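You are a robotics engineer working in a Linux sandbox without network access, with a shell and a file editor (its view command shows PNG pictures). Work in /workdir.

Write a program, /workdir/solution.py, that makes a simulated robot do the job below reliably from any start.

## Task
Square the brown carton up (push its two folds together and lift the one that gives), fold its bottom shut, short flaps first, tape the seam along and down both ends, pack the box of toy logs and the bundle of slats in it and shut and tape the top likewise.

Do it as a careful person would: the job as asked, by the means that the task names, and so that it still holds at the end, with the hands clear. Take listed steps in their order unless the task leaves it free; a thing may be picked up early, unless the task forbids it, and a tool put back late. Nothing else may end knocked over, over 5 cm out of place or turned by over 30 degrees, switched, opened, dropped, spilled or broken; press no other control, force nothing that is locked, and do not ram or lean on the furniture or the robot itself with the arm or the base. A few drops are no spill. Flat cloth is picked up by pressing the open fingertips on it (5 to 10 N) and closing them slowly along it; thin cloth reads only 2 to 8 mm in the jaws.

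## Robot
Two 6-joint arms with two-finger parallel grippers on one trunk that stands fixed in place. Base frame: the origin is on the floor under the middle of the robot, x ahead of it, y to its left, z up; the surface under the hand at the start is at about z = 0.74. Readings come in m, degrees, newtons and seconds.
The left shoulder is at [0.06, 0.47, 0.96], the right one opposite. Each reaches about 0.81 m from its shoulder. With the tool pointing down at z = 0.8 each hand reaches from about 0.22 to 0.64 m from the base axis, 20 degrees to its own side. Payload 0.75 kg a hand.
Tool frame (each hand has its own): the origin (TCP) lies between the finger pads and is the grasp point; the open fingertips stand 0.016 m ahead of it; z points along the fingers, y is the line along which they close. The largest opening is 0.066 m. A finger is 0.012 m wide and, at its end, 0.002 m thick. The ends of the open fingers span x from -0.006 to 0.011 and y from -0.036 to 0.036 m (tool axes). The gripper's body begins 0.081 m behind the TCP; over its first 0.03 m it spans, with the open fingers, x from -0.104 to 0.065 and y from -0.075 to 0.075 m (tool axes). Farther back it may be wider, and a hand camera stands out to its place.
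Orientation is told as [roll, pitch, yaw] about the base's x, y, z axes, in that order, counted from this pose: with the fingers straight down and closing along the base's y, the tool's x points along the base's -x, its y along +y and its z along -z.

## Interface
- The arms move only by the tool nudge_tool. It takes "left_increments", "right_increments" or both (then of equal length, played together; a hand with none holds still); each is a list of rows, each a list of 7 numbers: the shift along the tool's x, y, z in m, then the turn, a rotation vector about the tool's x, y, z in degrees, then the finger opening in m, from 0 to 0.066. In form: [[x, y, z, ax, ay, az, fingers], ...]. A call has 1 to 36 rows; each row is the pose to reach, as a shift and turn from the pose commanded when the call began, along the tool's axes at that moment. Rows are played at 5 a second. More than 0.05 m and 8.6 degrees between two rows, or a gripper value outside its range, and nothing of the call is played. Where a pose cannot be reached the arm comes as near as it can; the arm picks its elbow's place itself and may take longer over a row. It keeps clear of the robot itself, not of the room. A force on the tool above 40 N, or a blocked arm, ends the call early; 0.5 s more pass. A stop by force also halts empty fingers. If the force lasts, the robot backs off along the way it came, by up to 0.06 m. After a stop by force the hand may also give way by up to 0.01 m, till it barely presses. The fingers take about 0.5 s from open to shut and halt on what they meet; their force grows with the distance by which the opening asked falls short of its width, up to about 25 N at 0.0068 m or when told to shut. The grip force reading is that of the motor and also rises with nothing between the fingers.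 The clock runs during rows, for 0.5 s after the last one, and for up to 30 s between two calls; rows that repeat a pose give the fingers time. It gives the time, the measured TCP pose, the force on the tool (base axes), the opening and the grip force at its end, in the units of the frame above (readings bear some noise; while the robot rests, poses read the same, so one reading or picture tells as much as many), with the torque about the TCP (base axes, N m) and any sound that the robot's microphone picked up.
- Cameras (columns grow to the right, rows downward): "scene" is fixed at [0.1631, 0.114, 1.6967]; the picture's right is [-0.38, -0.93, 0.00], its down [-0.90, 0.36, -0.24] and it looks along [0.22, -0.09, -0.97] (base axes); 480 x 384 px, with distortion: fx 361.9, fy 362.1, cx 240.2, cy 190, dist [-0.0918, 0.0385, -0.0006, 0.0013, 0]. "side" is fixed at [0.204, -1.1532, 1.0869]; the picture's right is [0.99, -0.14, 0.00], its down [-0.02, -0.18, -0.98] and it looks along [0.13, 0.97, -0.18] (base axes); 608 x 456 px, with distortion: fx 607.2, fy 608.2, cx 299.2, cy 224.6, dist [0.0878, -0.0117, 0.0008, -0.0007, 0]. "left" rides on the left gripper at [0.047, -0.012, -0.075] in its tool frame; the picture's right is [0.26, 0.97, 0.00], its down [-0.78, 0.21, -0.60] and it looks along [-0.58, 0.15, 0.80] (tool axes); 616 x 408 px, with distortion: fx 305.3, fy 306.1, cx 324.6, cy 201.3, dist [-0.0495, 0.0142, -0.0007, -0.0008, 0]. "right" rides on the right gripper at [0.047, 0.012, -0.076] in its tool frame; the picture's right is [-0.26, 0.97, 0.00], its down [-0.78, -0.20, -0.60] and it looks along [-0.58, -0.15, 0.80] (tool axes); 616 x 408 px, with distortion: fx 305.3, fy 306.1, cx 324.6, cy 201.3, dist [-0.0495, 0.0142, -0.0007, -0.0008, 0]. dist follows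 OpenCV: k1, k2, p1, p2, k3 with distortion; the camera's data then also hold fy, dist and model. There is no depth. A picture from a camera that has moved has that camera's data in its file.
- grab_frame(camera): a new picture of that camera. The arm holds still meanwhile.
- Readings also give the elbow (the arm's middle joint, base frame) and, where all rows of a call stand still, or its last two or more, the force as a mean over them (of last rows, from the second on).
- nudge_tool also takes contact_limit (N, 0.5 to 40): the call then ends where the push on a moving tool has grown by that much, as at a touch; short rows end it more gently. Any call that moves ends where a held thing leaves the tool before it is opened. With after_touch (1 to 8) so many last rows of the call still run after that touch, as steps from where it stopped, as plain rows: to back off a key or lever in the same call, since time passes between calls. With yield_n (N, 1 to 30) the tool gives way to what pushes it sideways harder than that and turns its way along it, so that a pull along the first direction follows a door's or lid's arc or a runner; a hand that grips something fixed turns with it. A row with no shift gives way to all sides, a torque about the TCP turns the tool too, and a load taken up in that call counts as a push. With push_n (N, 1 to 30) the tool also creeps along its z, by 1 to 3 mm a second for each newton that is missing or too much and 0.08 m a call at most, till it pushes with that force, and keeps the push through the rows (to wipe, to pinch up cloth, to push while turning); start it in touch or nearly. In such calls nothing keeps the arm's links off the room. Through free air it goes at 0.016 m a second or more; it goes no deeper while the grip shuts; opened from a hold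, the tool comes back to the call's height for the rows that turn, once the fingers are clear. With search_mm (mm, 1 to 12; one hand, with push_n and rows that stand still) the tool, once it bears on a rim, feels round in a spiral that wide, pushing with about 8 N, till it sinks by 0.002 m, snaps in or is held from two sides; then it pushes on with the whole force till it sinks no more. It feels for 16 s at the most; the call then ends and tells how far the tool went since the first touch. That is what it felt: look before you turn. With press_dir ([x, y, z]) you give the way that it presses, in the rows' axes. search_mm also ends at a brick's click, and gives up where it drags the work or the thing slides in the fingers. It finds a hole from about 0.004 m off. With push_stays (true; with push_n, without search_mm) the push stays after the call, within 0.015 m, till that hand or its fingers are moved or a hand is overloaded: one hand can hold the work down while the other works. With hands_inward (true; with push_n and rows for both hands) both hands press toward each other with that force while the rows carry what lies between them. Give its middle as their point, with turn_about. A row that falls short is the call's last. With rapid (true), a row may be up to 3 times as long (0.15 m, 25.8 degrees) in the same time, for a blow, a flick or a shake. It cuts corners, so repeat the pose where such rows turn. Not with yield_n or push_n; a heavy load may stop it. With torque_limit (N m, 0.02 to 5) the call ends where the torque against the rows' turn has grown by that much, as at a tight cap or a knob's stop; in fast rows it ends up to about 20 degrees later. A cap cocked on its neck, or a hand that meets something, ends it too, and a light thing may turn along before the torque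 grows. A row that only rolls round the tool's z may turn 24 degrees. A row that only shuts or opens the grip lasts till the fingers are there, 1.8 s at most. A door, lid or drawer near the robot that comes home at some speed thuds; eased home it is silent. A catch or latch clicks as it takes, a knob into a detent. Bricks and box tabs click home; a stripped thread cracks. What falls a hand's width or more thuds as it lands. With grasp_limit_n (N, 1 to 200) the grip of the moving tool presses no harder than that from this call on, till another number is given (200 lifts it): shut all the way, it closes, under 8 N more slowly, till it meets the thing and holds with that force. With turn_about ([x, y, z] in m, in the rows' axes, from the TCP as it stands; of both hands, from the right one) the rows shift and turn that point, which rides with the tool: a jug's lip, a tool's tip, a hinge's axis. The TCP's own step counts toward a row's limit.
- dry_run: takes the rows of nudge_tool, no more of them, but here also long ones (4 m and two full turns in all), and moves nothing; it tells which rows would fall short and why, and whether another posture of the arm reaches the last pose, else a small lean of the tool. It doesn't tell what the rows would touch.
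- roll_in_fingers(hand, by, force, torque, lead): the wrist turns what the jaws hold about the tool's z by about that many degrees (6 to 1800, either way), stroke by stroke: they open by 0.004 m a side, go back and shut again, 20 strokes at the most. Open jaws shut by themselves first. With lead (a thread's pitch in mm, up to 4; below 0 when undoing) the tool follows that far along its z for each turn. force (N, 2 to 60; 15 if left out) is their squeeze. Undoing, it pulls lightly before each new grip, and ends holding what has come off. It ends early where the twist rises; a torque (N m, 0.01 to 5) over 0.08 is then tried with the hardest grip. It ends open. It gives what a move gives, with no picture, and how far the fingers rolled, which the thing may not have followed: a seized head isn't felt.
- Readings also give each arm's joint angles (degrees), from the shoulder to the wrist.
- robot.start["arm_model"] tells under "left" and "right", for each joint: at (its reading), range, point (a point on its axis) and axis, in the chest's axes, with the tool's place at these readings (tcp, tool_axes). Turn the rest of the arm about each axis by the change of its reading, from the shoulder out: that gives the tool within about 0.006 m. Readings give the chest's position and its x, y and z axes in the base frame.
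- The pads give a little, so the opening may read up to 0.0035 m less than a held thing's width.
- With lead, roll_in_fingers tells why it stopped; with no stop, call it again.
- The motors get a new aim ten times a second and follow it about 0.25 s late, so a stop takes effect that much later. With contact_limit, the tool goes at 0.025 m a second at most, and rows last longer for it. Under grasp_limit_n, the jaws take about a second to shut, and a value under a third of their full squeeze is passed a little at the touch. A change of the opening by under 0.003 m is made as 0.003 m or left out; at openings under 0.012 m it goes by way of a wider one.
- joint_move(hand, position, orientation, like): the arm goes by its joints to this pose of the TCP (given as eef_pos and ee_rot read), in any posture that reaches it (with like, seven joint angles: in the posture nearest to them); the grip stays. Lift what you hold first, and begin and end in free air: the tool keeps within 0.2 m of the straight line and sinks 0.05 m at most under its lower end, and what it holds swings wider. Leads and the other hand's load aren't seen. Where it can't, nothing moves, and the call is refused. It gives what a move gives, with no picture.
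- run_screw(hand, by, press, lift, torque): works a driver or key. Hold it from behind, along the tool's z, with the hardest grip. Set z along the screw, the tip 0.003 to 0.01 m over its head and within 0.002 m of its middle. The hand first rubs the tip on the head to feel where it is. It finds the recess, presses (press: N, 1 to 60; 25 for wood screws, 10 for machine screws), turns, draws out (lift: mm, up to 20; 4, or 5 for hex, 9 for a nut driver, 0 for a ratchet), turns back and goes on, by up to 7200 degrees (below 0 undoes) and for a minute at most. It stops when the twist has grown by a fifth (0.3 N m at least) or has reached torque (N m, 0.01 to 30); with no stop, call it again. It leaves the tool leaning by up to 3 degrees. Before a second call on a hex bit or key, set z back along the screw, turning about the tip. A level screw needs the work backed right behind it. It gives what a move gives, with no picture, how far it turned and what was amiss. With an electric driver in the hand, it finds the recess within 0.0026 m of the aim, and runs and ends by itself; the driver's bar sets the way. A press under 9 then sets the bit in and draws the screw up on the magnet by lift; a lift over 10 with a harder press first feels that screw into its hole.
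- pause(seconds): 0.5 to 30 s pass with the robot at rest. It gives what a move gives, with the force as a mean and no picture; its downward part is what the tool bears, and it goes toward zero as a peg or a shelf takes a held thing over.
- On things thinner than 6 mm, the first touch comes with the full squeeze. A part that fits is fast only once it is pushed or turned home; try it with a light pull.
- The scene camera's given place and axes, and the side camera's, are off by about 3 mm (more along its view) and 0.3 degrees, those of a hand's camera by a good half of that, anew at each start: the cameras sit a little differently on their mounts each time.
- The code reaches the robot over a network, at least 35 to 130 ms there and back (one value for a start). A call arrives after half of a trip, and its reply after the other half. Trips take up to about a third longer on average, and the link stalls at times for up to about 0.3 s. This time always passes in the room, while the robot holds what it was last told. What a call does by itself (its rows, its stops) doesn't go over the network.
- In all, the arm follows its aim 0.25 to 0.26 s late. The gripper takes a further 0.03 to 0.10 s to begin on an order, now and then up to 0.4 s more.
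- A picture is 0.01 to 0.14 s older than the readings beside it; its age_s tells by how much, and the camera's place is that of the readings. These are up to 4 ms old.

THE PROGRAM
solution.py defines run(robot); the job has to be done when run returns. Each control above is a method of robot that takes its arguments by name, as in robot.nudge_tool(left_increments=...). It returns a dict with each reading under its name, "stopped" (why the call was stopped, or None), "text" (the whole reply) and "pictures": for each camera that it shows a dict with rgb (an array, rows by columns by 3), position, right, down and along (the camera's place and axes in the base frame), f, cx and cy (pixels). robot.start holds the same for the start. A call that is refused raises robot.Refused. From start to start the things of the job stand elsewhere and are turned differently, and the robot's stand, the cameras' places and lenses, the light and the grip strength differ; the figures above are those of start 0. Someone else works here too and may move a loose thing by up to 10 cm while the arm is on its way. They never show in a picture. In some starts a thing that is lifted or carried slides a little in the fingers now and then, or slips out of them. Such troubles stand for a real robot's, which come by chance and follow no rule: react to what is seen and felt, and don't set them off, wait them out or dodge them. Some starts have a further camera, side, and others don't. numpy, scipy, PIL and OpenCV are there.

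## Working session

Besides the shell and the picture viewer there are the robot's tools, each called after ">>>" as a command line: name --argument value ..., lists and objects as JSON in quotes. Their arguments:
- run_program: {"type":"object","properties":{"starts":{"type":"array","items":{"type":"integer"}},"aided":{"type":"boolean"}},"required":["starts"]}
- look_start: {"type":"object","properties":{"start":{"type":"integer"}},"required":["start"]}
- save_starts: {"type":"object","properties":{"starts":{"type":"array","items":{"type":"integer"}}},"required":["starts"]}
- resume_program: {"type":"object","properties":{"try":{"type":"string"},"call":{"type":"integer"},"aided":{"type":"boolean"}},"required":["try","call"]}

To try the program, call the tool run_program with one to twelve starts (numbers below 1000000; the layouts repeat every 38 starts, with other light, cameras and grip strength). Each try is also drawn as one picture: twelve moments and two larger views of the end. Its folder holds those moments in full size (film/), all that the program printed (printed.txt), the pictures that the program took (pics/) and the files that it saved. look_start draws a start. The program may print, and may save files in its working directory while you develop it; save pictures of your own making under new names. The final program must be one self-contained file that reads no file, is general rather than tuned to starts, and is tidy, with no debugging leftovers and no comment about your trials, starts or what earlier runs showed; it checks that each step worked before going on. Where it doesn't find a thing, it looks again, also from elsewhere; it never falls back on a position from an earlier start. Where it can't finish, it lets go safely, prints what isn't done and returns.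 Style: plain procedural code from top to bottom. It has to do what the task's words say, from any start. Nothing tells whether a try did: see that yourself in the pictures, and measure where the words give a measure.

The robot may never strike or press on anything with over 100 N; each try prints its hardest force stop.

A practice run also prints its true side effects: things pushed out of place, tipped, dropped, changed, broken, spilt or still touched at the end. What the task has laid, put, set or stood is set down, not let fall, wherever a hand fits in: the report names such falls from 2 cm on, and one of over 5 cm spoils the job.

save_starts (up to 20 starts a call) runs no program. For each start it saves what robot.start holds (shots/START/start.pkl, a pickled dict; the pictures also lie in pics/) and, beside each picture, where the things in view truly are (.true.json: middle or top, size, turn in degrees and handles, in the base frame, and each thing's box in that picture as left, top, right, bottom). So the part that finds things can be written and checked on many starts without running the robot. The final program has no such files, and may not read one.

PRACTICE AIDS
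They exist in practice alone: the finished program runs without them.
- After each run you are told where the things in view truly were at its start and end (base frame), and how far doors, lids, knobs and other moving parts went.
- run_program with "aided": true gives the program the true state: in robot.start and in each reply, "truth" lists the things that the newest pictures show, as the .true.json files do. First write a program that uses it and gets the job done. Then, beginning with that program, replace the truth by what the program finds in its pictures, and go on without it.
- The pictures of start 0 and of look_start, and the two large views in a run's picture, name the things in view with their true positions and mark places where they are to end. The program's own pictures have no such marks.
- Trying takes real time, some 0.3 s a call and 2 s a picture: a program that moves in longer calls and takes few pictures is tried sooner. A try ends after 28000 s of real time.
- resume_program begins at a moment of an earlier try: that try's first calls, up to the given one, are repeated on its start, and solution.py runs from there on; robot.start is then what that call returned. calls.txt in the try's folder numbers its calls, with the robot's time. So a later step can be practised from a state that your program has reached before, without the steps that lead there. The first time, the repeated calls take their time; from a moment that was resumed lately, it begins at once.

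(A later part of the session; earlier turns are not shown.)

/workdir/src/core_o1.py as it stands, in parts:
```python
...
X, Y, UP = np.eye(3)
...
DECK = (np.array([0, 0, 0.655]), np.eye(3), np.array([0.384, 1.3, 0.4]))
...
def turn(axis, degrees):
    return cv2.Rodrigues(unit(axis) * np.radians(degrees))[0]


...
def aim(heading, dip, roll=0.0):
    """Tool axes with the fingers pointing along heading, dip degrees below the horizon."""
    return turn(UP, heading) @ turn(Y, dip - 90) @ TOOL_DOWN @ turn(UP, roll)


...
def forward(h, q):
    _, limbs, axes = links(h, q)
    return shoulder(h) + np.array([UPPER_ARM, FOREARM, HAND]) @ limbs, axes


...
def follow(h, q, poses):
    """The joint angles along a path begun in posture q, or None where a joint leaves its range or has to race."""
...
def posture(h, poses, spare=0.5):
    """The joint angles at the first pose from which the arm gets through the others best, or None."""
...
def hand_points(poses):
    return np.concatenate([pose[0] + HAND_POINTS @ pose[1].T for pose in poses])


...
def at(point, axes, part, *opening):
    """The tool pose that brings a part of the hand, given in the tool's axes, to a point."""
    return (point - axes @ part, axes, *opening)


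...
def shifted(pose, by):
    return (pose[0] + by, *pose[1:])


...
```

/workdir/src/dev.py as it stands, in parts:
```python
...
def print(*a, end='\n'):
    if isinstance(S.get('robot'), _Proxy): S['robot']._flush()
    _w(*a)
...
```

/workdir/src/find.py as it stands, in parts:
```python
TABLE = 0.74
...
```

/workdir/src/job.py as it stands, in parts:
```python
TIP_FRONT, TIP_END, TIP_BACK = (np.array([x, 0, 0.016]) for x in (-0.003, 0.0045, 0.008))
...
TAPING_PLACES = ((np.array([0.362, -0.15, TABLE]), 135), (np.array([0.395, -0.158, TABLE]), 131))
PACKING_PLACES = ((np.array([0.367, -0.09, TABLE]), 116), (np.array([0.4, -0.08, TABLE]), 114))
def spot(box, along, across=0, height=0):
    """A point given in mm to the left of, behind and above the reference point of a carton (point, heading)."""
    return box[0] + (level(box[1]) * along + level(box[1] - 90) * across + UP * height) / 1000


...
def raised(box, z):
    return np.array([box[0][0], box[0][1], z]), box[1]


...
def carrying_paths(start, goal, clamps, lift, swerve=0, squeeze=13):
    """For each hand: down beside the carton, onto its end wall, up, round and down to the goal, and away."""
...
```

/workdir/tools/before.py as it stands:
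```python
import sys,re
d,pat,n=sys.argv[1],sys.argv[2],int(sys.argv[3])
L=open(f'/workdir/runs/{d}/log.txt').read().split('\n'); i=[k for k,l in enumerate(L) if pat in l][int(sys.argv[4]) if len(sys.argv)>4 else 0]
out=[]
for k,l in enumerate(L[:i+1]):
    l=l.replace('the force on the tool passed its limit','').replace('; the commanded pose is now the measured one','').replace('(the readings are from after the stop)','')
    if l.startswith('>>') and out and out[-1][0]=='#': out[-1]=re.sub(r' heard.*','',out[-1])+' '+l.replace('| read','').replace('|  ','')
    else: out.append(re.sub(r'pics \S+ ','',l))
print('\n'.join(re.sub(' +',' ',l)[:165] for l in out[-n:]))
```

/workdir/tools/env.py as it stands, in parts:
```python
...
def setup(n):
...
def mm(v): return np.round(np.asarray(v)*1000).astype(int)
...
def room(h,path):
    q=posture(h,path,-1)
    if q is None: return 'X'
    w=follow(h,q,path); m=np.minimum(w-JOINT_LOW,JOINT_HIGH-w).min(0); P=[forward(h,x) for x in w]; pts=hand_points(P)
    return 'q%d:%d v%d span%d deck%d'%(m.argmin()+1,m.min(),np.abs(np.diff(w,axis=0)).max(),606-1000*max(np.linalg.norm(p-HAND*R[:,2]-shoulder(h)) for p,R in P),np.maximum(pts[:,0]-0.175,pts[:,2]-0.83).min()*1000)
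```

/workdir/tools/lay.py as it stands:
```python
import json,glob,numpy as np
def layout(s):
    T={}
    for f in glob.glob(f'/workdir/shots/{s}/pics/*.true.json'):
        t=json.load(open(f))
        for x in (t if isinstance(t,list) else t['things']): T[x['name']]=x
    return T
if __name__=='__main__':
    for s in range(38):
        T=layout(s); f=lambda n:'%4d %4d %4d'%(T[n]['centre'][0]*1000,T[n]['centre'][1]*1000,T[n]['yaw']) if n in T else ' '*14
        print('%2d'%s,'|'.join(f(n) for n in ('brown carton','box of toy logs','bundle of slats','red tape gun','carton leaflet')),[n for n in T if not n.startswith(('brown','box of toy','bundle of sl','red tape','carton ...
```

```bash
cd /workdir; python3 tools/before.py 103_start37 "no tape is coming" 62 | grep -v "^#" | cut -c1-220; python3 tools/before.py 103_start37 "no tape is coming" 62 | grep "^#" | cut -c1-100
```

```text
 CLOSEUP 92 left 321 [-0. 0. 0. 0.1 0.63]
 IS_TAPED False
 FIND gun [80/2/0 32/2/0 0/0/0] -> [ 375 -434] y-4 err[11 -2] -0.6
-- fold_short_flaps
 READY [ 4 -10] -0.8
-- fold_long_flaps
 FIND carton92 [49/0/0 93/0/0] 1.3s -> [ 353 -150] y136 w88 f[90 90 90] err[8 3] -0.8 || bt=90 ft=90 lt=90 rt=90 lw=92 | C[ 345 -154 787] y137 logs[ 354 -162 768 137
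 SHUT 0.99 347 True
-- take_gun
 FIND gun [80/3/0 75/7/0] -> [ 373 -430] y-3 err[9 2] 0.3
-- tape_seam
 GRIP pic 358 [ 36 -1 -15] [-0. 3.3 -0.8] true: pry -0.8 piv -0.6 roller err [-2 5 -2] bt=90 ft=90 lt=90 rt=90 lw=92 | C[ 346 -154 787] y137 gun[ 548 -352 995 144 88
Trouble: no tape is coming off the roll
#320 t631 | l [198 -3 861] e[0 0 1] a0.3 F[0 -2 4] w65.5
#322 t633 | l [198 -3 938] e[-1 1 -2] a0.3 F[0 1 -6] w65.5
#323 t636 | l [360 269 1181] e[0 -1 1] a0.3 F[-8 5 -9] w65.5
#327 t640 | l [252 -54 956] e[0 0 1] a0.4 F[-1 8 0] w55.4
#328 t642 | r [461 -246 955] e[0 0 1] a0.1 F[-12 -4 0] w55.9
#332 t645 | l [254 -55 900] e[0 -1 1] a0.2 F[0 -2 4] w55.4 | r [459 -245 899] e[-1 0 0] a0.2 F[0 1 2
#333 t649 | l [294 -92 847] e[2 -1 2] a0.6 F[2 -6 12] w55.6 | r [420 -207 847] e[-1 3 3] a0.6 F[-10 
#334 t652 | l [255 -55 898] e[1 0 -1] a0.1 F[3 -11 -4] w55.4 | r [459 -245 899] e[-1 0 0] a0.2 F[-14
#335 t654 | l [336 -45 880] e[0 1 1] a0.3 F[-5 9 2] w64.4 | r [377 -254 879] e[0 0 0] a0.1 F[7 2 -1]
#336 t657 | l [335 -56 861] e[3 1 1] a2.3 F[-1 10 24] w64.3 | r [380 -241 861] e[-1 2 1] a1.9 F[-4 -
#337 t662 | l [316 -76 860] e[3 1 -4] a1.2 F[4 -5 22] w50.7 | r [396 -222 860] e[-5 1 -4] a2.1 F[-8 
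#338 t666 | r [403 -238 861] e[-3 3 0] a0.7 F[6 5 5] w65.9
#339 t668 | r [405 -239 841] e[-2 1 1] a1.4 F[5 1 28] w65.9
#340 t671 | l [315 -57 861] e[8 2 0] a0.9 F[-1 12 6] w64.7
#341 t673 | l [310 -59 841] e[4 0 1] a0.6 F[-4 13 16] w64.4
#342 t680 | l [319 -98 899] e[1 0 0] a0.2 F[-4 12 2] w63.6
#343 t682 | l [317 -104 853] e[4 2 2] a0.7 F[-3 18 21] w63.8
#344 t685 | r [480 -306 929] e[0 0 0] a0.1 F[-13 -2 -2] w65.7
#345 t688 | r [461 -390 1150] e[1 0 0] a0.2 F[-1 0 -6] w65.7
#348 t690 | r [460 -392 1152] e[0 -2 2] a0.4 F[3 0 -4] w65.7
#349 t693 | r [409 -448 938] e[1 1 0] a0.4 F[8 3 -1] w65.7
#352 t695 | r [406 -443 937] e[0 1 -1] a0.1 F[8 2 0] w65.7
#353 t698 | r [409 -432 759] e[0 0 1] a0.3 F[-5 0 6] w65.7
#354 t700 | r [410 -432 758] e[1 -1 0] a0.4 F[-5 -1 6] w21.8
#355 t705 | r [405 -442 1038] e[-1 1 0] a0.6 F[1 0 -10] w21.8
#356 t711 | r [570 -343 1055] e[1 0 -2] a0.3 F[3 0 0] w21.8
#359 t715 | r [599 -366 875] e[-1 0 -1] a0.5 F[-14 2 -1] w21.8 >> -145 -38 -57 0 0 [-145 -1 -40]
#360 t717 | r [588 -354 878] e[0 1 2] a0.7 F[14 -3 -9] w21.8 >> -128 -37 -57 0 0 [-128 0 -37]
#361 t718 | r [584 -351 879] e[1 -1 3] a1.2 F[16 -3 -9] w21.8 >> -121 -37 -57 0 0 [-124 0 -37]
#362 t718 | r [583 -351 879] e[2 -3 3] a1.3 F[16 -3 -9] w21.8 >> -118 -37 -57 0 0 [-123 1 -37]
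#363 t719 | r [582 -350 879] e[3 -4 3] a1.4 F[16 -4 -8] w21.8 >> -116 -37 -57 0 0 [-123 1 -37]
#364 t720 | r [581 -350 880] e[4 -6 4] a1.7 F[17 -5 -9] w21.8 >> -114 -37 -57 0 0 [-122 1 -37]
#365 t721 | r [579 -348 880] e[3 -5 4] a1.8 F[16 -4 -8] w22.3 >> -111 -37 -57 0 0 | rip, snap, rip [
#366 t722 | r [582 -349 875] e[-1 0 -1] a0.6 F[-13 2 -1] w22.1 >> -121 -37 -57 0 0 [-120 0 -38]
#367 t724 | r [585 -354 878] e[-1 -1 -1] a0.5 F[-13 2 0] w22.1 >> -121 -21 -61 0 0 [-121 -2 -23]
#368 t724 | r [584 -352 881] e[2 -4 3] a1.2 F[17 -4 -8] w22.1 >> -114 -21 -61 0 0 | snap, rip [-119 
#369 t726 | r [586 -354 878] e[-1 -1 -1] a0.5 F[-14 2 -1] w22.1 >> -121 -21 -61 0 0 [-122 -1 -23]
#370 t727 | r [589 -356 887] e[0 0 -1] a0.9 F[-14 2 -2] w22.1 >> -121 -2 -64 0 0 [-122 -1 -5]
#371 t728 | r [586 -355 890] e[2 -4 2] a1.3 F[16 -5 -9] w22.1 >> -114 -2 -64 0 0 [-120 0 -3]
#372 t728 | r [585 -354 891] e[3 -5 4] a1.7 F[17 -5 -9] w22.1 >> -112 -2 -64 0 0 [-119 1 -3]
#373 t729 | r [584 -354 892] e[4 -6 4] a1.9 F[18 -5 -10] w22.3 >> -109 -2 -64 0 0 [-117 1 -3]
#374 t730 | r [583 -353 893] e[5 -8 5] a2.2 F[18 -6 -9] w22.4 >> -107 -2 -64 0 0 [-117 1 -3]
#375 t731 | r [582 -353 892] e[5 -9 4] a2.5 F[19 -7 -8] w22.4 >> -104 -2 -64 0 0 [-116 1 -4]
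#376 t732 | r [586 -354 887] e[-1 -1 -1] a0.4 F[-14 3 -2] w22.4 >> -118 -2 -64 0 0 [-118 -1 -3]
#377 t739 | r [536 -305 1013] e[0 1 2] a0.4 F[13 0 -4] w22.3 >> -112 24 -30 [-112 2 26]
#378 t744 | r [486 -263 1019] e[3 -5 -1] a1.5 F[4 -1 1] w22.0 >> -101 -1 -10 0 0 -3 | rip [-111 -4 -
#379 t747 | r [481 -253 1028] e[3 0 8] a2.4 F[2 1 8] w22.1 >> -94 -1 -10 0 0 -3 | rip [-91 4 9]
#380 t749 | r [461 -239 1029] e[2 0 10] a1.7 F[10 2 3] w22.0 >> -70 -2 -10 0 0 -5 | rip [-70 1 8]
#381 t752 | r [413 -194 1028] e[1 0 9] a1.5 F[8 4 2] w22.0 >> -5 -2 -10 0 0 -5 [-3 0 7]
```

```bash
cd /workdir; python3 tools/before.py 103_start48 "roller has got stuck" 10 | cut -c1-150; python3 tools/before.py 102_start22 "roller has got stuck" 8 | cut -c1-150;  python3 tools/before.py 102_start22 "roller has got stuck" 8 1 | cut -c1-150
```

```text
#156 t281 | r [601 -381 939] e[0 -1 3] a0.7 F[-1 1 -10] w21.9 >> -117 -21 -64 0 0 [-119 0 -19]
#157 t282 | r [597 -378 939] e[1 -4 4] a1.6 F[18 -7 -7] w21.9 >> -110 -21 -64 0 0 | rip [-115 0 -22]
#158 t283 | r [600 -381 935] e[-1 -1 -1] a0.3 F[-14 4 -3] w21.9 >> -117 -21 -64 0 0 [-118 -1 -22]
#159 t284 | r [600 -381 957] e[0 -1 3] a0.7 F[-1 0 -9] w21.9 >> -117 -2 -64 0 0 [-118 0 -1]
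#160 t285 | r [598 -378 959] e[2 -4 4] a1.5 F[18 -6 -8] w21.9 >> -110 -2 -64 0 0 | rip [-115 0 -2]
#161 t286 | r [601 -380 953] e[1 0 -1] a0.4 F[-14 4 -2] w21.9 >> -117 -2 -64 0 0 [-118 0 -3]
#162 t293 | r [555 -329 1081] e[-1 0 3] a0.5 F[14 -2 -1] w21.9 >> -112 24 -30 [-112 1 27]
#163 t298 | r [508 -280 1099] e[0 -3 11] a1.3 F[11 1 2] w21.9 >> -101 -1 -10 0 0 -3 | rip [-105 -1 8]
#164 t300 | r [491 -265 1105] e[5 -9 18] a4.6 F[14 -2 6] w22.4 >> -70 -2 -10 0 0 -5 [-93 0 11]
Trouble: the roller has got stuck
#136 t264 | r [589 -378 938] e[-1 0 0] a0.6 F[-13 4 -2] w21.7 >> -125 -21 -64 0 0 [-125 0 -22]
#137 t265 | r [589 -379 958] e[-1 0 1] a0.9 F[2 0 -9] w21.7 >> -125 -2 -64 0 0 [-126 -1 -3]
#138 t266 | r [586 -377 959] e[1 -4 2] a1.6 F[18 -6 -6] w21.8 >> -118 -2 -64 0 0 | rip [-123 0 -4]
#139 t267 | r [588 -379 957] e[-1 0 0] a0.7 F[-13 2 -3] w21.8 >> -125 -2 -64 0 0 [-125 -1 -3]
#140 t274 | r [537 -322 1081] e[0 0 -1] a0.2 F[9 -2 -4] w21.8 >> -112 24 -30 [-112 0 23]
#141 t279 | r [489 -275 1103] e[2 -5 10] a2.3 F[11 0 3] w21.8 >> -101 -1 -10 0 0 -3 [-111 1 7]
#142 t281 | r [469 -258 1110] e[5 -9 17] a4.2 F[12 -2 7] w23.1 >> -70 -2 -10 0 0 -5 [-91 0 11]
Trouble: the roller has got stuck
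#208 t404 | r [600 -362 937] e[0 -1 -1] a0.4 F[-13 2 -3] w21.7 >> -125 -21 -64 0 0 [-125 -2 -23]
#209 t405 | r [600 -363 959] e[0 -1 1] a1.0 F[1 -1 -9] w21.8 >> -125 -2 -64 0 0 [-127 -1 -3]
#210 t406 | r [598 -363 961] e[3 -7 3] a1.7 F[20 -7 -7] w21.8 >> -118 -2 -64 0 0 | rip [-126 0 -3]
#211 t407 | r [603 -364 956] e[1 0 -1] a0.8 F[-14 2 -3] w21.8 >> -128 -2 -64 0 0 [-129 0 -4]
#212 t414 | r [545 -307 1083] e[0 0 1] a0.3 F[13 0 -2] w21.8 >> -112 24 -30 [-112 1 25]
#213 t419 | r [493 -262 1110] e[2 -3 17] a2.7 F[11 1 7] w21.8 >> -101 -1 -10 0 0 -3 | rip [-109 4 14]
#214 t421 | r [474 -248 1114] e[5 -9 23] a4.9 F[13 -2 9] w23.0 >> -70 -2 -10 0 0 -5 [-93 4 16]
Trouble: the roller has got stuck
```

```bash
cd /workdir; cat tools/body.py; cat tools/env.py; cat tools/edit.py; for s in 24 25 37; do grep -n "would meet\|^-- slide" runs/103_start$s/log.txt | cut -c1-200; done; python3 tools/before.py 103_start24 "would meet" 12 | cut -c1-250
```

```text
from data import *
import data
rows=[]
def clr(p,ax):
    P=p+HAND_POINTS@ax.T; d=(np.abs(P-DECK[0])-DECK[2]/2).max(1); return d.min(),mm(HAND_POINTS[d.argmin()]),mm(P[d.argmin()])
for d in sorted(glob.glob('/workdir/runs/09[5-9]*')+glob.glob('/workdir/runs/10*')+glob.glob('/workdir/runs/089*')):
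    try: L=pickle.load(open(d+'/log.pkl','rb'))
    except Exception: continue
    best={}; seen=0
    for e in L:
        r=e['reply']
        if 'left_joint angles' not in r: continue
        for h in HANDS:
            if h+'_increments' not in e['kw']: continue
            q=np.delete(r[h+'_joint angles'],2); c=clr(*forward(h,q))
            k=[k for k in r if k.startswith(h+' hand out of reach')]
            if k and 'body' in str(r[k[0]]) :
                seen+=1
                if seen<3: print(os.path.basename(d),e['n'],h,round(c[0]*1000),*c[1:],re.findall(r'short by[^)]*',str(r[k[0]])),'cmd',mm(clr(*e['S']['sent'][h])[0]))
            elif h not in best or c[0]<best[h][0]: best[h]=(*c,h,os.path.basename(d),e['n'])
    rows+=best.values()
for h in HANDS:
  for b in sorted([b for b in rows if b[3]==h],key=lambda b:b[0])[:8]: print(round(b[0]*1000),*b[1:])
import sys,pickle,os,numpy as np
sys.path.insert(0,'/workdir/tools')
from lay import layout
np.set_printoptions(precision=3,suppress=True,linewidth=200)
G=globals()
exec(''.join(open('/workdir/'+f).read() for f in open('/workdir/src/parts').read().split()))
class R0: start=pickle.load(open('/workdir/shots/2/start.pkl','rb'))
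def setup(n):
    begin(R0); T={**layout(2),'red tape gun':layout(8)['red tape gun'],**layout(n)}
    if os.path.exists('/workdir/tools/extra.pkl'): T.update(pickle.load(open('/workdir/tools/extra.pkl','rb')).get(n,{}))
    t=T['carton leaflet']; ax=turn(UP,t['yaw']+90)@LEAFLET_AXES
    S['things']['leaflet']=[(np.array(t['centre'])+ax[:,2]*-0.02,ax,np.array([.44,.33,.1]))]
    for name in SIZES: note_thing(name,(np.array(T[name]['centre']),T[name]['yaw']))
    note_thing(GUN,(np.array(T['red tape gun']['handles'][0]),T['red tape gun']['yaw']))
    S['work']=(np.array([0.362,-0.138,TABLE]),134); S['gun']=GUN_HANGING; S['misses']=0; S['packing']=PACKING_PLACES[0]
    t=T['brown carton']; return T,(np.array([*t['centre'][:2],0.74]),t['yaw']%180)
def mm(v): return np.round(np.asarray(v)*1000).astype(int)
def near(points):
    d={n:min((np.abs((points-c)@a)-s/2).max(1).min() for c,a,s in B) for n,B in S['things'].items()}; k=min(d,key=d.get); return '%s%d'%(k[-5:],d[k]*1000)
def room(h,path):
    q=posture(h,path,-1)
    if q is None: return 'X'
    w=follow(h,q,path); m=np.minimum(w-JOINT_LOW,JOINT_HIGH-w).min(0); P=[forward(h,x) for x in w]; pts=hand_points(P)
    return 'q%d:%d v%d span%d deck%d'%(m.argmin()+1,m.min(),np.abs(np.diff(w,axis=0)).max(),606-1000*max(np.linalg.norm(p-HAND*R[:,2]-shoulder(h)) for p,R in P),np.maximum(pts[:,0]-0.175,pts[:,2]-0.83).min()*1000)
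def sub(path,pairs):
    s=open(path).read()
    for a,b in pairs:
        assert s.count(a)==1,(path,a[:60],s.count(a))
        s=s.replace(a,b)
    open(path,'w').write(s)
def between_(path,a,b,new):
    s=open(path).read(); assert s.count(a)==1,a; i=s.index(a); j=s.index(b,i); open(path,'w').write(s[:i]+new+s[j:])
341:-- slide
350:#286 t550 | l [265 -49 812] e[0 0 0] a0.1 F[3 -9 -6] w0.0 | r [466 -253 816] e[0 0 1] a0.2 F[-10 -1  2] w65.5 left hand out of reach, approached as far as the arm can: row 6 (row 6: the arm would 
321:-- slide
363:-- slide
589:#469 t909 | l [162 10 861] e[0 0 0] a0.0 F[1 -3 4] w63.6 left hand out of reach, approached as far as the arm can: row 3 (row 3: the arm would meet the robot's body; short by 0.003 m and 0.0 degre
593:-- slide
599:#478 t919 | l [218 -32 847] e[0 0 0] a0.0 F[1 -3 4] w0.0 | r [435 -229 835] e[0 0 0] a0.1 F[3 1 3] w65.9 left hand out of reach, approached as far as the arm can: row 6 (row 6: the arm would meet 
617:-- slide
623:#498 t953 | l [217 -29 846] e[0 0 0] a0.1 F[-1 1 3] w0.0 | r [433 -230 834] e[0 0 -1] a0.1 F[0 0 2] w65.9 left hand out of reach, approached as far as the arm can: row 6 (row 6: the arm would meet
642:-- slide
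648:#522 t988 | l [216 -30 847] e[0 0 0] a0.1 F[0 -2 4] w0.0 | r [433 -228 834] e[0 0 0] a0.1 F[4 0 3] w65.9 left hand out of reach, approached as far as the arm can: row 6 (row 6: the arm would meet 
668:-- slide
674:#550 t1024 | l [217 -31 847] e[0 0 0] a0.1 F[-1 -1 2] w0.0 | r [433 -229 836] e[0 0 0] a0.1 F[2 0 3] w65.9 left hand out of reach, approached as far as the arm can: row 6 (row 6: the arm would mee
694:-- slide
700:#578 t1060 | l [217 -30 847] e[0 0 0] a0.1 F[0 -3 4] w0.0 | r [433 -229 834] e[0 1 1] a0.1 F[4 1 3] w65.9 left hand out of reach, approached as far as the arm can: row 6 (row 6: the arm would meet
718:-- slide
724:#598 t1094 | l [218 -30 847] e[0 0 1] a0.1 F[0 -3 3] w0.0 | r [434 -229 835] e[0 0 0] a0.1 F[4 0 3] w65.9 left hand out of reach, approached as far as the arm can: row 6 (row 6: the arm would meet
744:-- slide
750:#623 t1130 | l [220 -31 847] e[0 0 0] a0.1 F[1 -2 4] w0.0 | r [434 -230 835] e[0 0 0] a0.1 F[3 2 3] w65.9 left hand out of reach, approached as far as the arm can: row 6 (row 6: the arm would meet
770:-- slide
776:#651 t1167 | l [218 -29 847] e[0 0 0] a0.1 F[0 -2 4] w0.0 | r [433 -230 835] e[0 0 0] a0.1 F[3 -1 3] w65.9 left hand out of reach, approached as far as the arm can: row 6 (row 6: the arm would mee
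796:-- slide
802:#676 t1203 | l [218 -30 846] e[0 0 0] a0.1 F[0 -2 3] w0.0 | r [433 -229 834] e[0 0 0] a0.1 F[4 0 3] w65.9 left hand out of reach, approached as far as the arm can: row 6 (row 6: the arm would meet
 CLOSEUP 92 left 275 [0. 0. 0.02 0.1 0.84]
 IS_TAPED False
-- slide
-- carry
#277 t537 | l [313 56 959] e[0 0 6] a1.2 F[-4 3 1] w66.0
#278 t538 | l [313 57 957] e[-1 1 5] a0.8 F[-4 5 1] w0.0
#279 t541 | r [432 -214 955] e[1 1 1] a0.2 F[2 0 4] w65.5
 READY [-2 -1] -1.3
#283 t543 | l [314 56 815] e[0 0 2] a0.1 F[-3 5 3] w0.0 | r [430 -213 815] e[0 1 1] a0.4 F[2 1 2] w65.5
#284 t545 | l [324 31 815] e[0 0 2] a0.3 F[-8 16 6] w0.0 | r [421 -191 813] e[1 -2 -1] a0.4 F[9 -6 -5] w65.7
#285 t548 | l [278 -65 814] e[-1 -2 2] a0.4 F[-7 13 4] w0.0 | r [449 -236 814] e[2 -1 0] a0.9 F[-7 -5 3] w65.7
#286 t550 | l [265 -49 812] e[0 0 0] a0.1 F[3 -9 -6] w0.0 | r [466 -253 816] e[0 0 1] a0.2 F[-10 -1 2] w65.5 left hand out of reach, approached as far as the arm can
```

```bash
cd /workdir/tools; cat > t1.py <<'E'
from env import *
setup(2)
def deck(h,path):
    q=posture(h,path)
    if q is None: return None
    pts=hand_points([forward(h,x) for x in follow(h,q,path)]); return int(1000*(np.abs(pts-DECK[0])-DECK[2]/2).max(1).min())
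goal=TAPING_PLACES[0]
for name,box in (('pack',PACKING_PLACES[0]),('knock',(np.array([0.32,-0.13,TABLE]),137)),('k2',(np.array([0.33,-0.10,TABLE]),150)),('k3',(np.array([0.31,-0.08,TABLE]),110))):
  for H in (0.06,0.07):
    height=TABLE+H
    for dip,skew in ((42,0),(52,0),(52,-15),(52,15),(62,-25),(62,25)):
        o=[]
        for roll in (45,15,0,-15,-45):
            p=carrying_paths(raised(box,height),raised(goal,height),((0,dip,skew,roll),(0,42,0,roll)),height,squeeze=6)
            o.append(deck('left',p['left']))
        print(name,H,dip,skew,o,deck('right',p['right']))
        if H==0.07 or name=='pack': break
E
python3 t1.py; grep -n "def clamp_pose" -A12 ../src/job.py | head -14
```

```text
pack 0.06 42 0 [-17, -9, -15, 0, -1] 177
pack 0.07 42 0 [-10, -9, -7, 8, -2] 177
knock 0.06 42 0 [-30, -29, -32, -31, -28] 181
knock 0.06 52 0 [-30, -29, -32, -31, -28] 172
knock 0.06 52 -15 [-30, -29, -32, -31, -28] 173
knock 0.06 52 15 [-30, -29, -32, -31, -28] 163
knock 0.06 62 -25 [-30, -29, -32, -31, -28] 152
knock 0.06 62 25 [-30, -29, -32, -31, -28] 145
knock 0.07 42 0 [-27, -24, -30, -31, -28] 181
k2 0.06 42 0 [-35, -33, -38, -40, -36] 212
k2 0.06 52 0 [-35, -33, -38, -40, -36] 197
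k2 0.06 52 -15 [-35, -33, -38, -40, -36] 201
k2 0.06 52 15 [-35, -33, -38, -40, -36] 197
k2 0.06 62 -25 [-35, -33, -38, -40, -36] 181
k2 0.06 62 25 [-35, -33, -38, -40, -36] 182
k2 0.07 42 0 [-35, -33, -33, -39, -33] 212
k3 0.06 42 0 [-17, -11, -15, 0, -3] 102
k3 0.06 52 0 [-17, -11, -15, 0, -3] 96
k3 0.06 52 -15 [-17, -11, -15, 0, -3] 113
k3 0.06 52 15 [-17, -11, -15, 0, -3] 84
k3 0.06 62 -25 [-17, -11, -15, 0, -3] 102
k3 0.06 62 25 [-17, -11, -15, 0, -3] 73
k3 0.07 42 0 [-10, -11, -7, 6, -4] 102
169:def clamp_pose(h, box, hold, gap, newtons):
170-    """The shut left hand is a pivot on its end wall; the open right hand is spun about the carton's long axis."""
171-    spin, dip, skew, roll = hold
172-    push = SIDE[h] * newtons * level(box[1])
173-    if h == "left":
174-        axes = aim(min(box[1] - 180, -80), np.interp(box[0][2] - TABLE, [0.06, 0.11], [38, 30]), roll)
175-        return (*at(spot(box, 112 + gap), axes, TIP_END, 0.0), push)
176-    axes = turn(level(box[1]), spin) @ aim(box[1] - skew, dip)
177-    return (*at(spot(box, -109 - gap - 5.5 * abs(np.sin(np.radians(dip)))), axes, TIP_END, OPEN), push)
178-
179-
180-def carrying_paths(start, goal, clamps, lift, swerve=0, squeeze=13):
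181-    """For each hand: down beside the carton, onto its end wall, up, round and down to the goal, and away."""
```

```bash
cd /workdir/tools; cat > t1.py <<'E'
from env import *
import env
setup(2)
def deck(h,path):
    q=posture(h,path)
    if q is None: return None
    pts=hand_points([forward(h,x) for x in follow(h,q,path)]); return int(1000*(np.abs(pts-DECK[0])-DECK[2]/2).max(1).min())
def hit(box,pose):
    P=(hand_points([pose])[20:]-box[0]-UP*0.081)@turn(UP,box[1]); return int(1000*(np.abs(P)-[0.109,0.075,0.081]).max(1).min())
goal=TAPING_PLACES[0]
for name,box in (('work',goal),('knock',(np.array([0.32,-0.13,TABLE]),137)),('k2',(np.array([0.33,-0.10,TABLE]),150))):
  for H in (0.06,0.08):
    for hd in (-80,-95):
      for dip in (38,48):
        o=[]
        for roll in (45,15,0,-15,-45):
            ax=aim(hd,dip,roll); b=raised(box,TABLE+H)
            p=[at(spot(b,112+g),ax,TIP_END,0.0) for g in (25,0)]
            o.append((deck('left',[shifted(p[0],UP*0.14),*p]),hit(box,p[1])))
        print(name,H,hd,dip,o)
E
python3 t1.py
```

```text
work 0.06 -80 38 [(-17, -17), (-9, -16), (-15, -14), (0, -10), (-1, 1)]
work 0.06 -80 48 [(-2, -21), (-8, -20), (0, -17), (9, -12), (0, 0)]
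work 0.06 -95 38 [(4, -23), (15, -22), (6, -23), (1, -20), (16, -9)]
work 0.06 -95 48 [(3, -26), (16, -26), (5, -25), (13, -22), (15, -9)]
work 0.08 -80 38 [(2, -17), (-9, -16), (4, -14), (8, -10), (-1, 1)]
work 0.08 -80 48 [(8, -21), (7, -20), (13, -17), (9, -12), (7, 0)]
work 0.08 -95 38 [(4, -23), (16, -22), (6, -23), (20, -20), (16, -9)]
work 0.08 -95 48 [(17, -26), (16, -26), (20, -25), (23, -22), (15, -9)]
knock 0.06 -80 38 [(-30, -18), (-29, -17), (-32, -15), (-31, -12), (-28, 0)]
knock 0.06 -80 48 [(-27, -22), (-24, -21), (-27, -19), (-31, -14), (-26, 0)]
knock 0.06 -95 38 [(-22, -24), (-28, -23), (-15, -24), (-21, -21), (-24, -11)]
knock 0.06 -95 48 [(-20, -26), (-17, -26), (-14, -26), (-18, -23), (-13, -11)]
knock 0.08 -80 38 [(-27, -18), (-24, -17), (-23, -15), (-27, -12), (-21, 0)]
knock 0.08 -80 48 [(-19, -22), (-19, -21), (-19, -19), (-16, -14), (-9, 0)]
knock 0.08 -95 38 [(-16, -24), (-13, -23), (-14, -24), (-14, -21), (-6, -11)]
knock 0.08 -95 48 [(-14, -26), (-12, -26), (-12, -26), (-13, -23), (-7, -11)]
k2 0.06 -80 38 [(-35, -23), (-33, -22), (-38, -23), (-40, -20), (-36, -9)]
k2 0.06 -80 48 [(-32, -26), (-31, -26), (-33, -25), (-31, -22), (-26, -9)]
k2 0.06 -95 38 [(-28, -27), (-29, -28), (-22, -29), (-27, -29), (-24, -21)]
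k2 0.06 -95 48 [(-27, -31), (-23, -29), (-23, -32), (-24, -32), (-19, -22)]
k2 0.08 -80 38 [(-31, -23), (-28, -22), (-27, -23), (-27, -20), (-24, -9)]
k2 0.08 -80 48 [(-25, -26), (-24, -26), (-24, -25), (-21, -22), (-18, -9)]
k2 0.08 -95 38 [(-22, -27), (-20, -28), (-20, -29), (-20, -29), (-15, -21)]
k2 0.08 -95 48 [(-20, -31), (-19, -29), (-19, -31), (-19, -32), (-11, -22)]
```

```bash
cd /workdir/tools; cat > t1.py <<'E'
from env import *
setup(2)
for far in (0,1):
  for a,b in ((PACKING_PLACES[far],TAPING_PLACES[far]),((np.array([0.32,-0.13,TABLE]),137),TAPING_PLACES[far]),((np.array([0.4,-0.03,TABLE]),95),PACKING_PLACES[far])):
    for H,roll in ((0.06,45),(0.06,-45),(0.07,-45),(0.07,-30)):
        height=TABLE+H
        p=carrying_paths(raised(a,height),raised(b,height),((0,42,0,roll),(0,42,0,roll)),height,squeeze=6)['left']
        q=posture('left',p); w=follow('left',q,p)
        print(far,mm(a[0]),H,roll,room('left',p),mm(hand_points(p)[:,2].min()),np.round(w[0]),np.round(w[-1]),round(np.abs(w[:,4]).min()))
E
python3 t1.py
```

```text
0 [367 -90 740] 0.06 45 q4:29 v14 span173 deck7 779 [  52.    8.  117. -105.  -23.   43.] [  64.   12.  100. -144.  -21.   91.] 12
0 [367 -90 740] 0.06 -45 q2:31 v13 span171 deck15 779 [ 51.   9. 116.  74.  24. -47.] [ 63.  12. 100.  38.  22.  -1.] 13
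0 [367 -90 740] 0.07 -45 q2:32 v13 span176 deck15 788 [ 51.   8. 117.  76.  24. -49.] [ 63.  12. 101.  43.  20.  -6.] 13
0 [367 -90 740] 0.07 -30 q2:32 v13 span176 deck20 793 [ 51.   7. 117.  76.  24. -63.] [ 63.  12. 101.  43.  20. -21.] 13
0 [ 320 -130  740] 0.06 45 q4:29 v21 span173 deck-10 779 [  70.   11.  113. -118.   -9.   67.] [  64.   12.  100. -144.  -21.   91.] 8
0 [ 320 -130  740] 0.06 -45 q4:19 v19 span171 deck-11 779 [ 69.  11. 113.  63.  10. -25.] [ 63.  12. 100.  38.  22.  -1.] 9
0 [ 320 -130  740] 0.07 -45 q4:18 v19 span176 deck-8 788 [ 68.  10. 113.  68.  10. -30.] [ 63.  12. 101.  43.  20.  -6.] 9
0 [ 320 -130  740] 0.07 -30 q4:18 v19 span176 deck-4 793 [ 69.  10. 113.  67.  10. -44.] [ 63.  12. 101.  43.  20. -21.] 9
0 [400 -30 740] 0.06 45 q2:36 v9 span219 deck39 779 [  32.   11.  112. -111.  -42.   34.] [  52.    3.  112. -125.  -27.   65.] 22
0 [400 -30 740] 0.06 -45 q2:35 v9 span216 deck51 779 [ 32.  12. 111.  68.  43. -56.] [ 51.   3. 111.  55.  28. -25.] 23
0 [400 -30 740] 0.07 -45 q2:36 v8 span216 deck51 788 [ 31.  11. 111.  69.  44. -57.] [ 51.   3. 113.  60.  27. -31.] 23
0 [400 -30 740] 0.07 -30 q2:37 v8 span217 deck49 793 [ 31.  11. 111.  69.  44. -71.] [ 51.   3. 113.  60.  27. -45.] 23
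1 [400 -80 740] 0.06 45 q2:29 v10 span154 deck37 779 [  46.   11.  114. -108.  -28.   42.] [  59.   15.   95. -139.  -25.   84.] 16
1 [400 -80 740] 0.06 -45 q2:28 v10 span152 deck49 779 [ 45.  11. 113.  72.  28. -48.] [59. 16. 94. 41. 26. -7.] 17
1 [400 -80 740] 0.07 -45 q2:30 v9 span157 deck49 788 [ 45.  10. 113.  74.  29. -49.] [ 58.  15.  96.  46.  24. -12.] 17
1 [400 -80 740] 0.07 -30 q2:30 v9 span157 deck49 793 [ 45.  10. 113.  73.  29. -64.] [ 59.  15.  96.  46.  24. -26.] 17
1 [ 320 -130  740] 0.06 45 q2:29 v21 span154 deck-10 779 [  70.   11.  113. -118.   -9.   67.] [  59.   15.   95. -139.  -25.   84.] 8
1 [ 320 -130  740] 0.06 -45 q4:19 v19 span152 deck-11 779 [ 69.  11. 113.  63.  10. -25.] [59. 16. 94. 41. 26. -7.] 9
1 [ 320 -130  740] 0.07 -45 q4:18 v19 span157 deck-8 788 [ 68.  10. 113.  68.  10. -30.] [ 58.  15.  96.  46.  24. -12.] 9
1 [ 320 -130  740] 0.07 -30 q4:18 v19 span157 deck-4 793 [ 69.  10. 113.  67.  10. -44.] [ 59.  15.  96.  46.  24. -26.] 9
1 [400 -30 740] 0.06 45 q2:36 v7 span205 deck68 779 [  32.   11.  112. -111.  -42.   34.] [  46.    6.  109. -124.  -32.   61.] 26
1 [400 -30 740] 0.06 -45 q2:35 v7 span202 deck89 779 [ 32.  12. 111.  68.  43. -56.] [ 45.   6. 108.  56.  33. -30.] 27
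1 [400 -30 740] 0.07 -45 q2:36 v7 span207 deck88 788 [ 31.  11. 111.  69.  44. -57.] [ 45.   6. 109.  61.  32. -34.] 28
1 [400 -30 740] 0.07 -30 q2:36 v7 span207 deck80 793 [ 31.  11. 111.  69.  44. -71.] [ 45.   6. 109.  61.  32. -49.] 28
```

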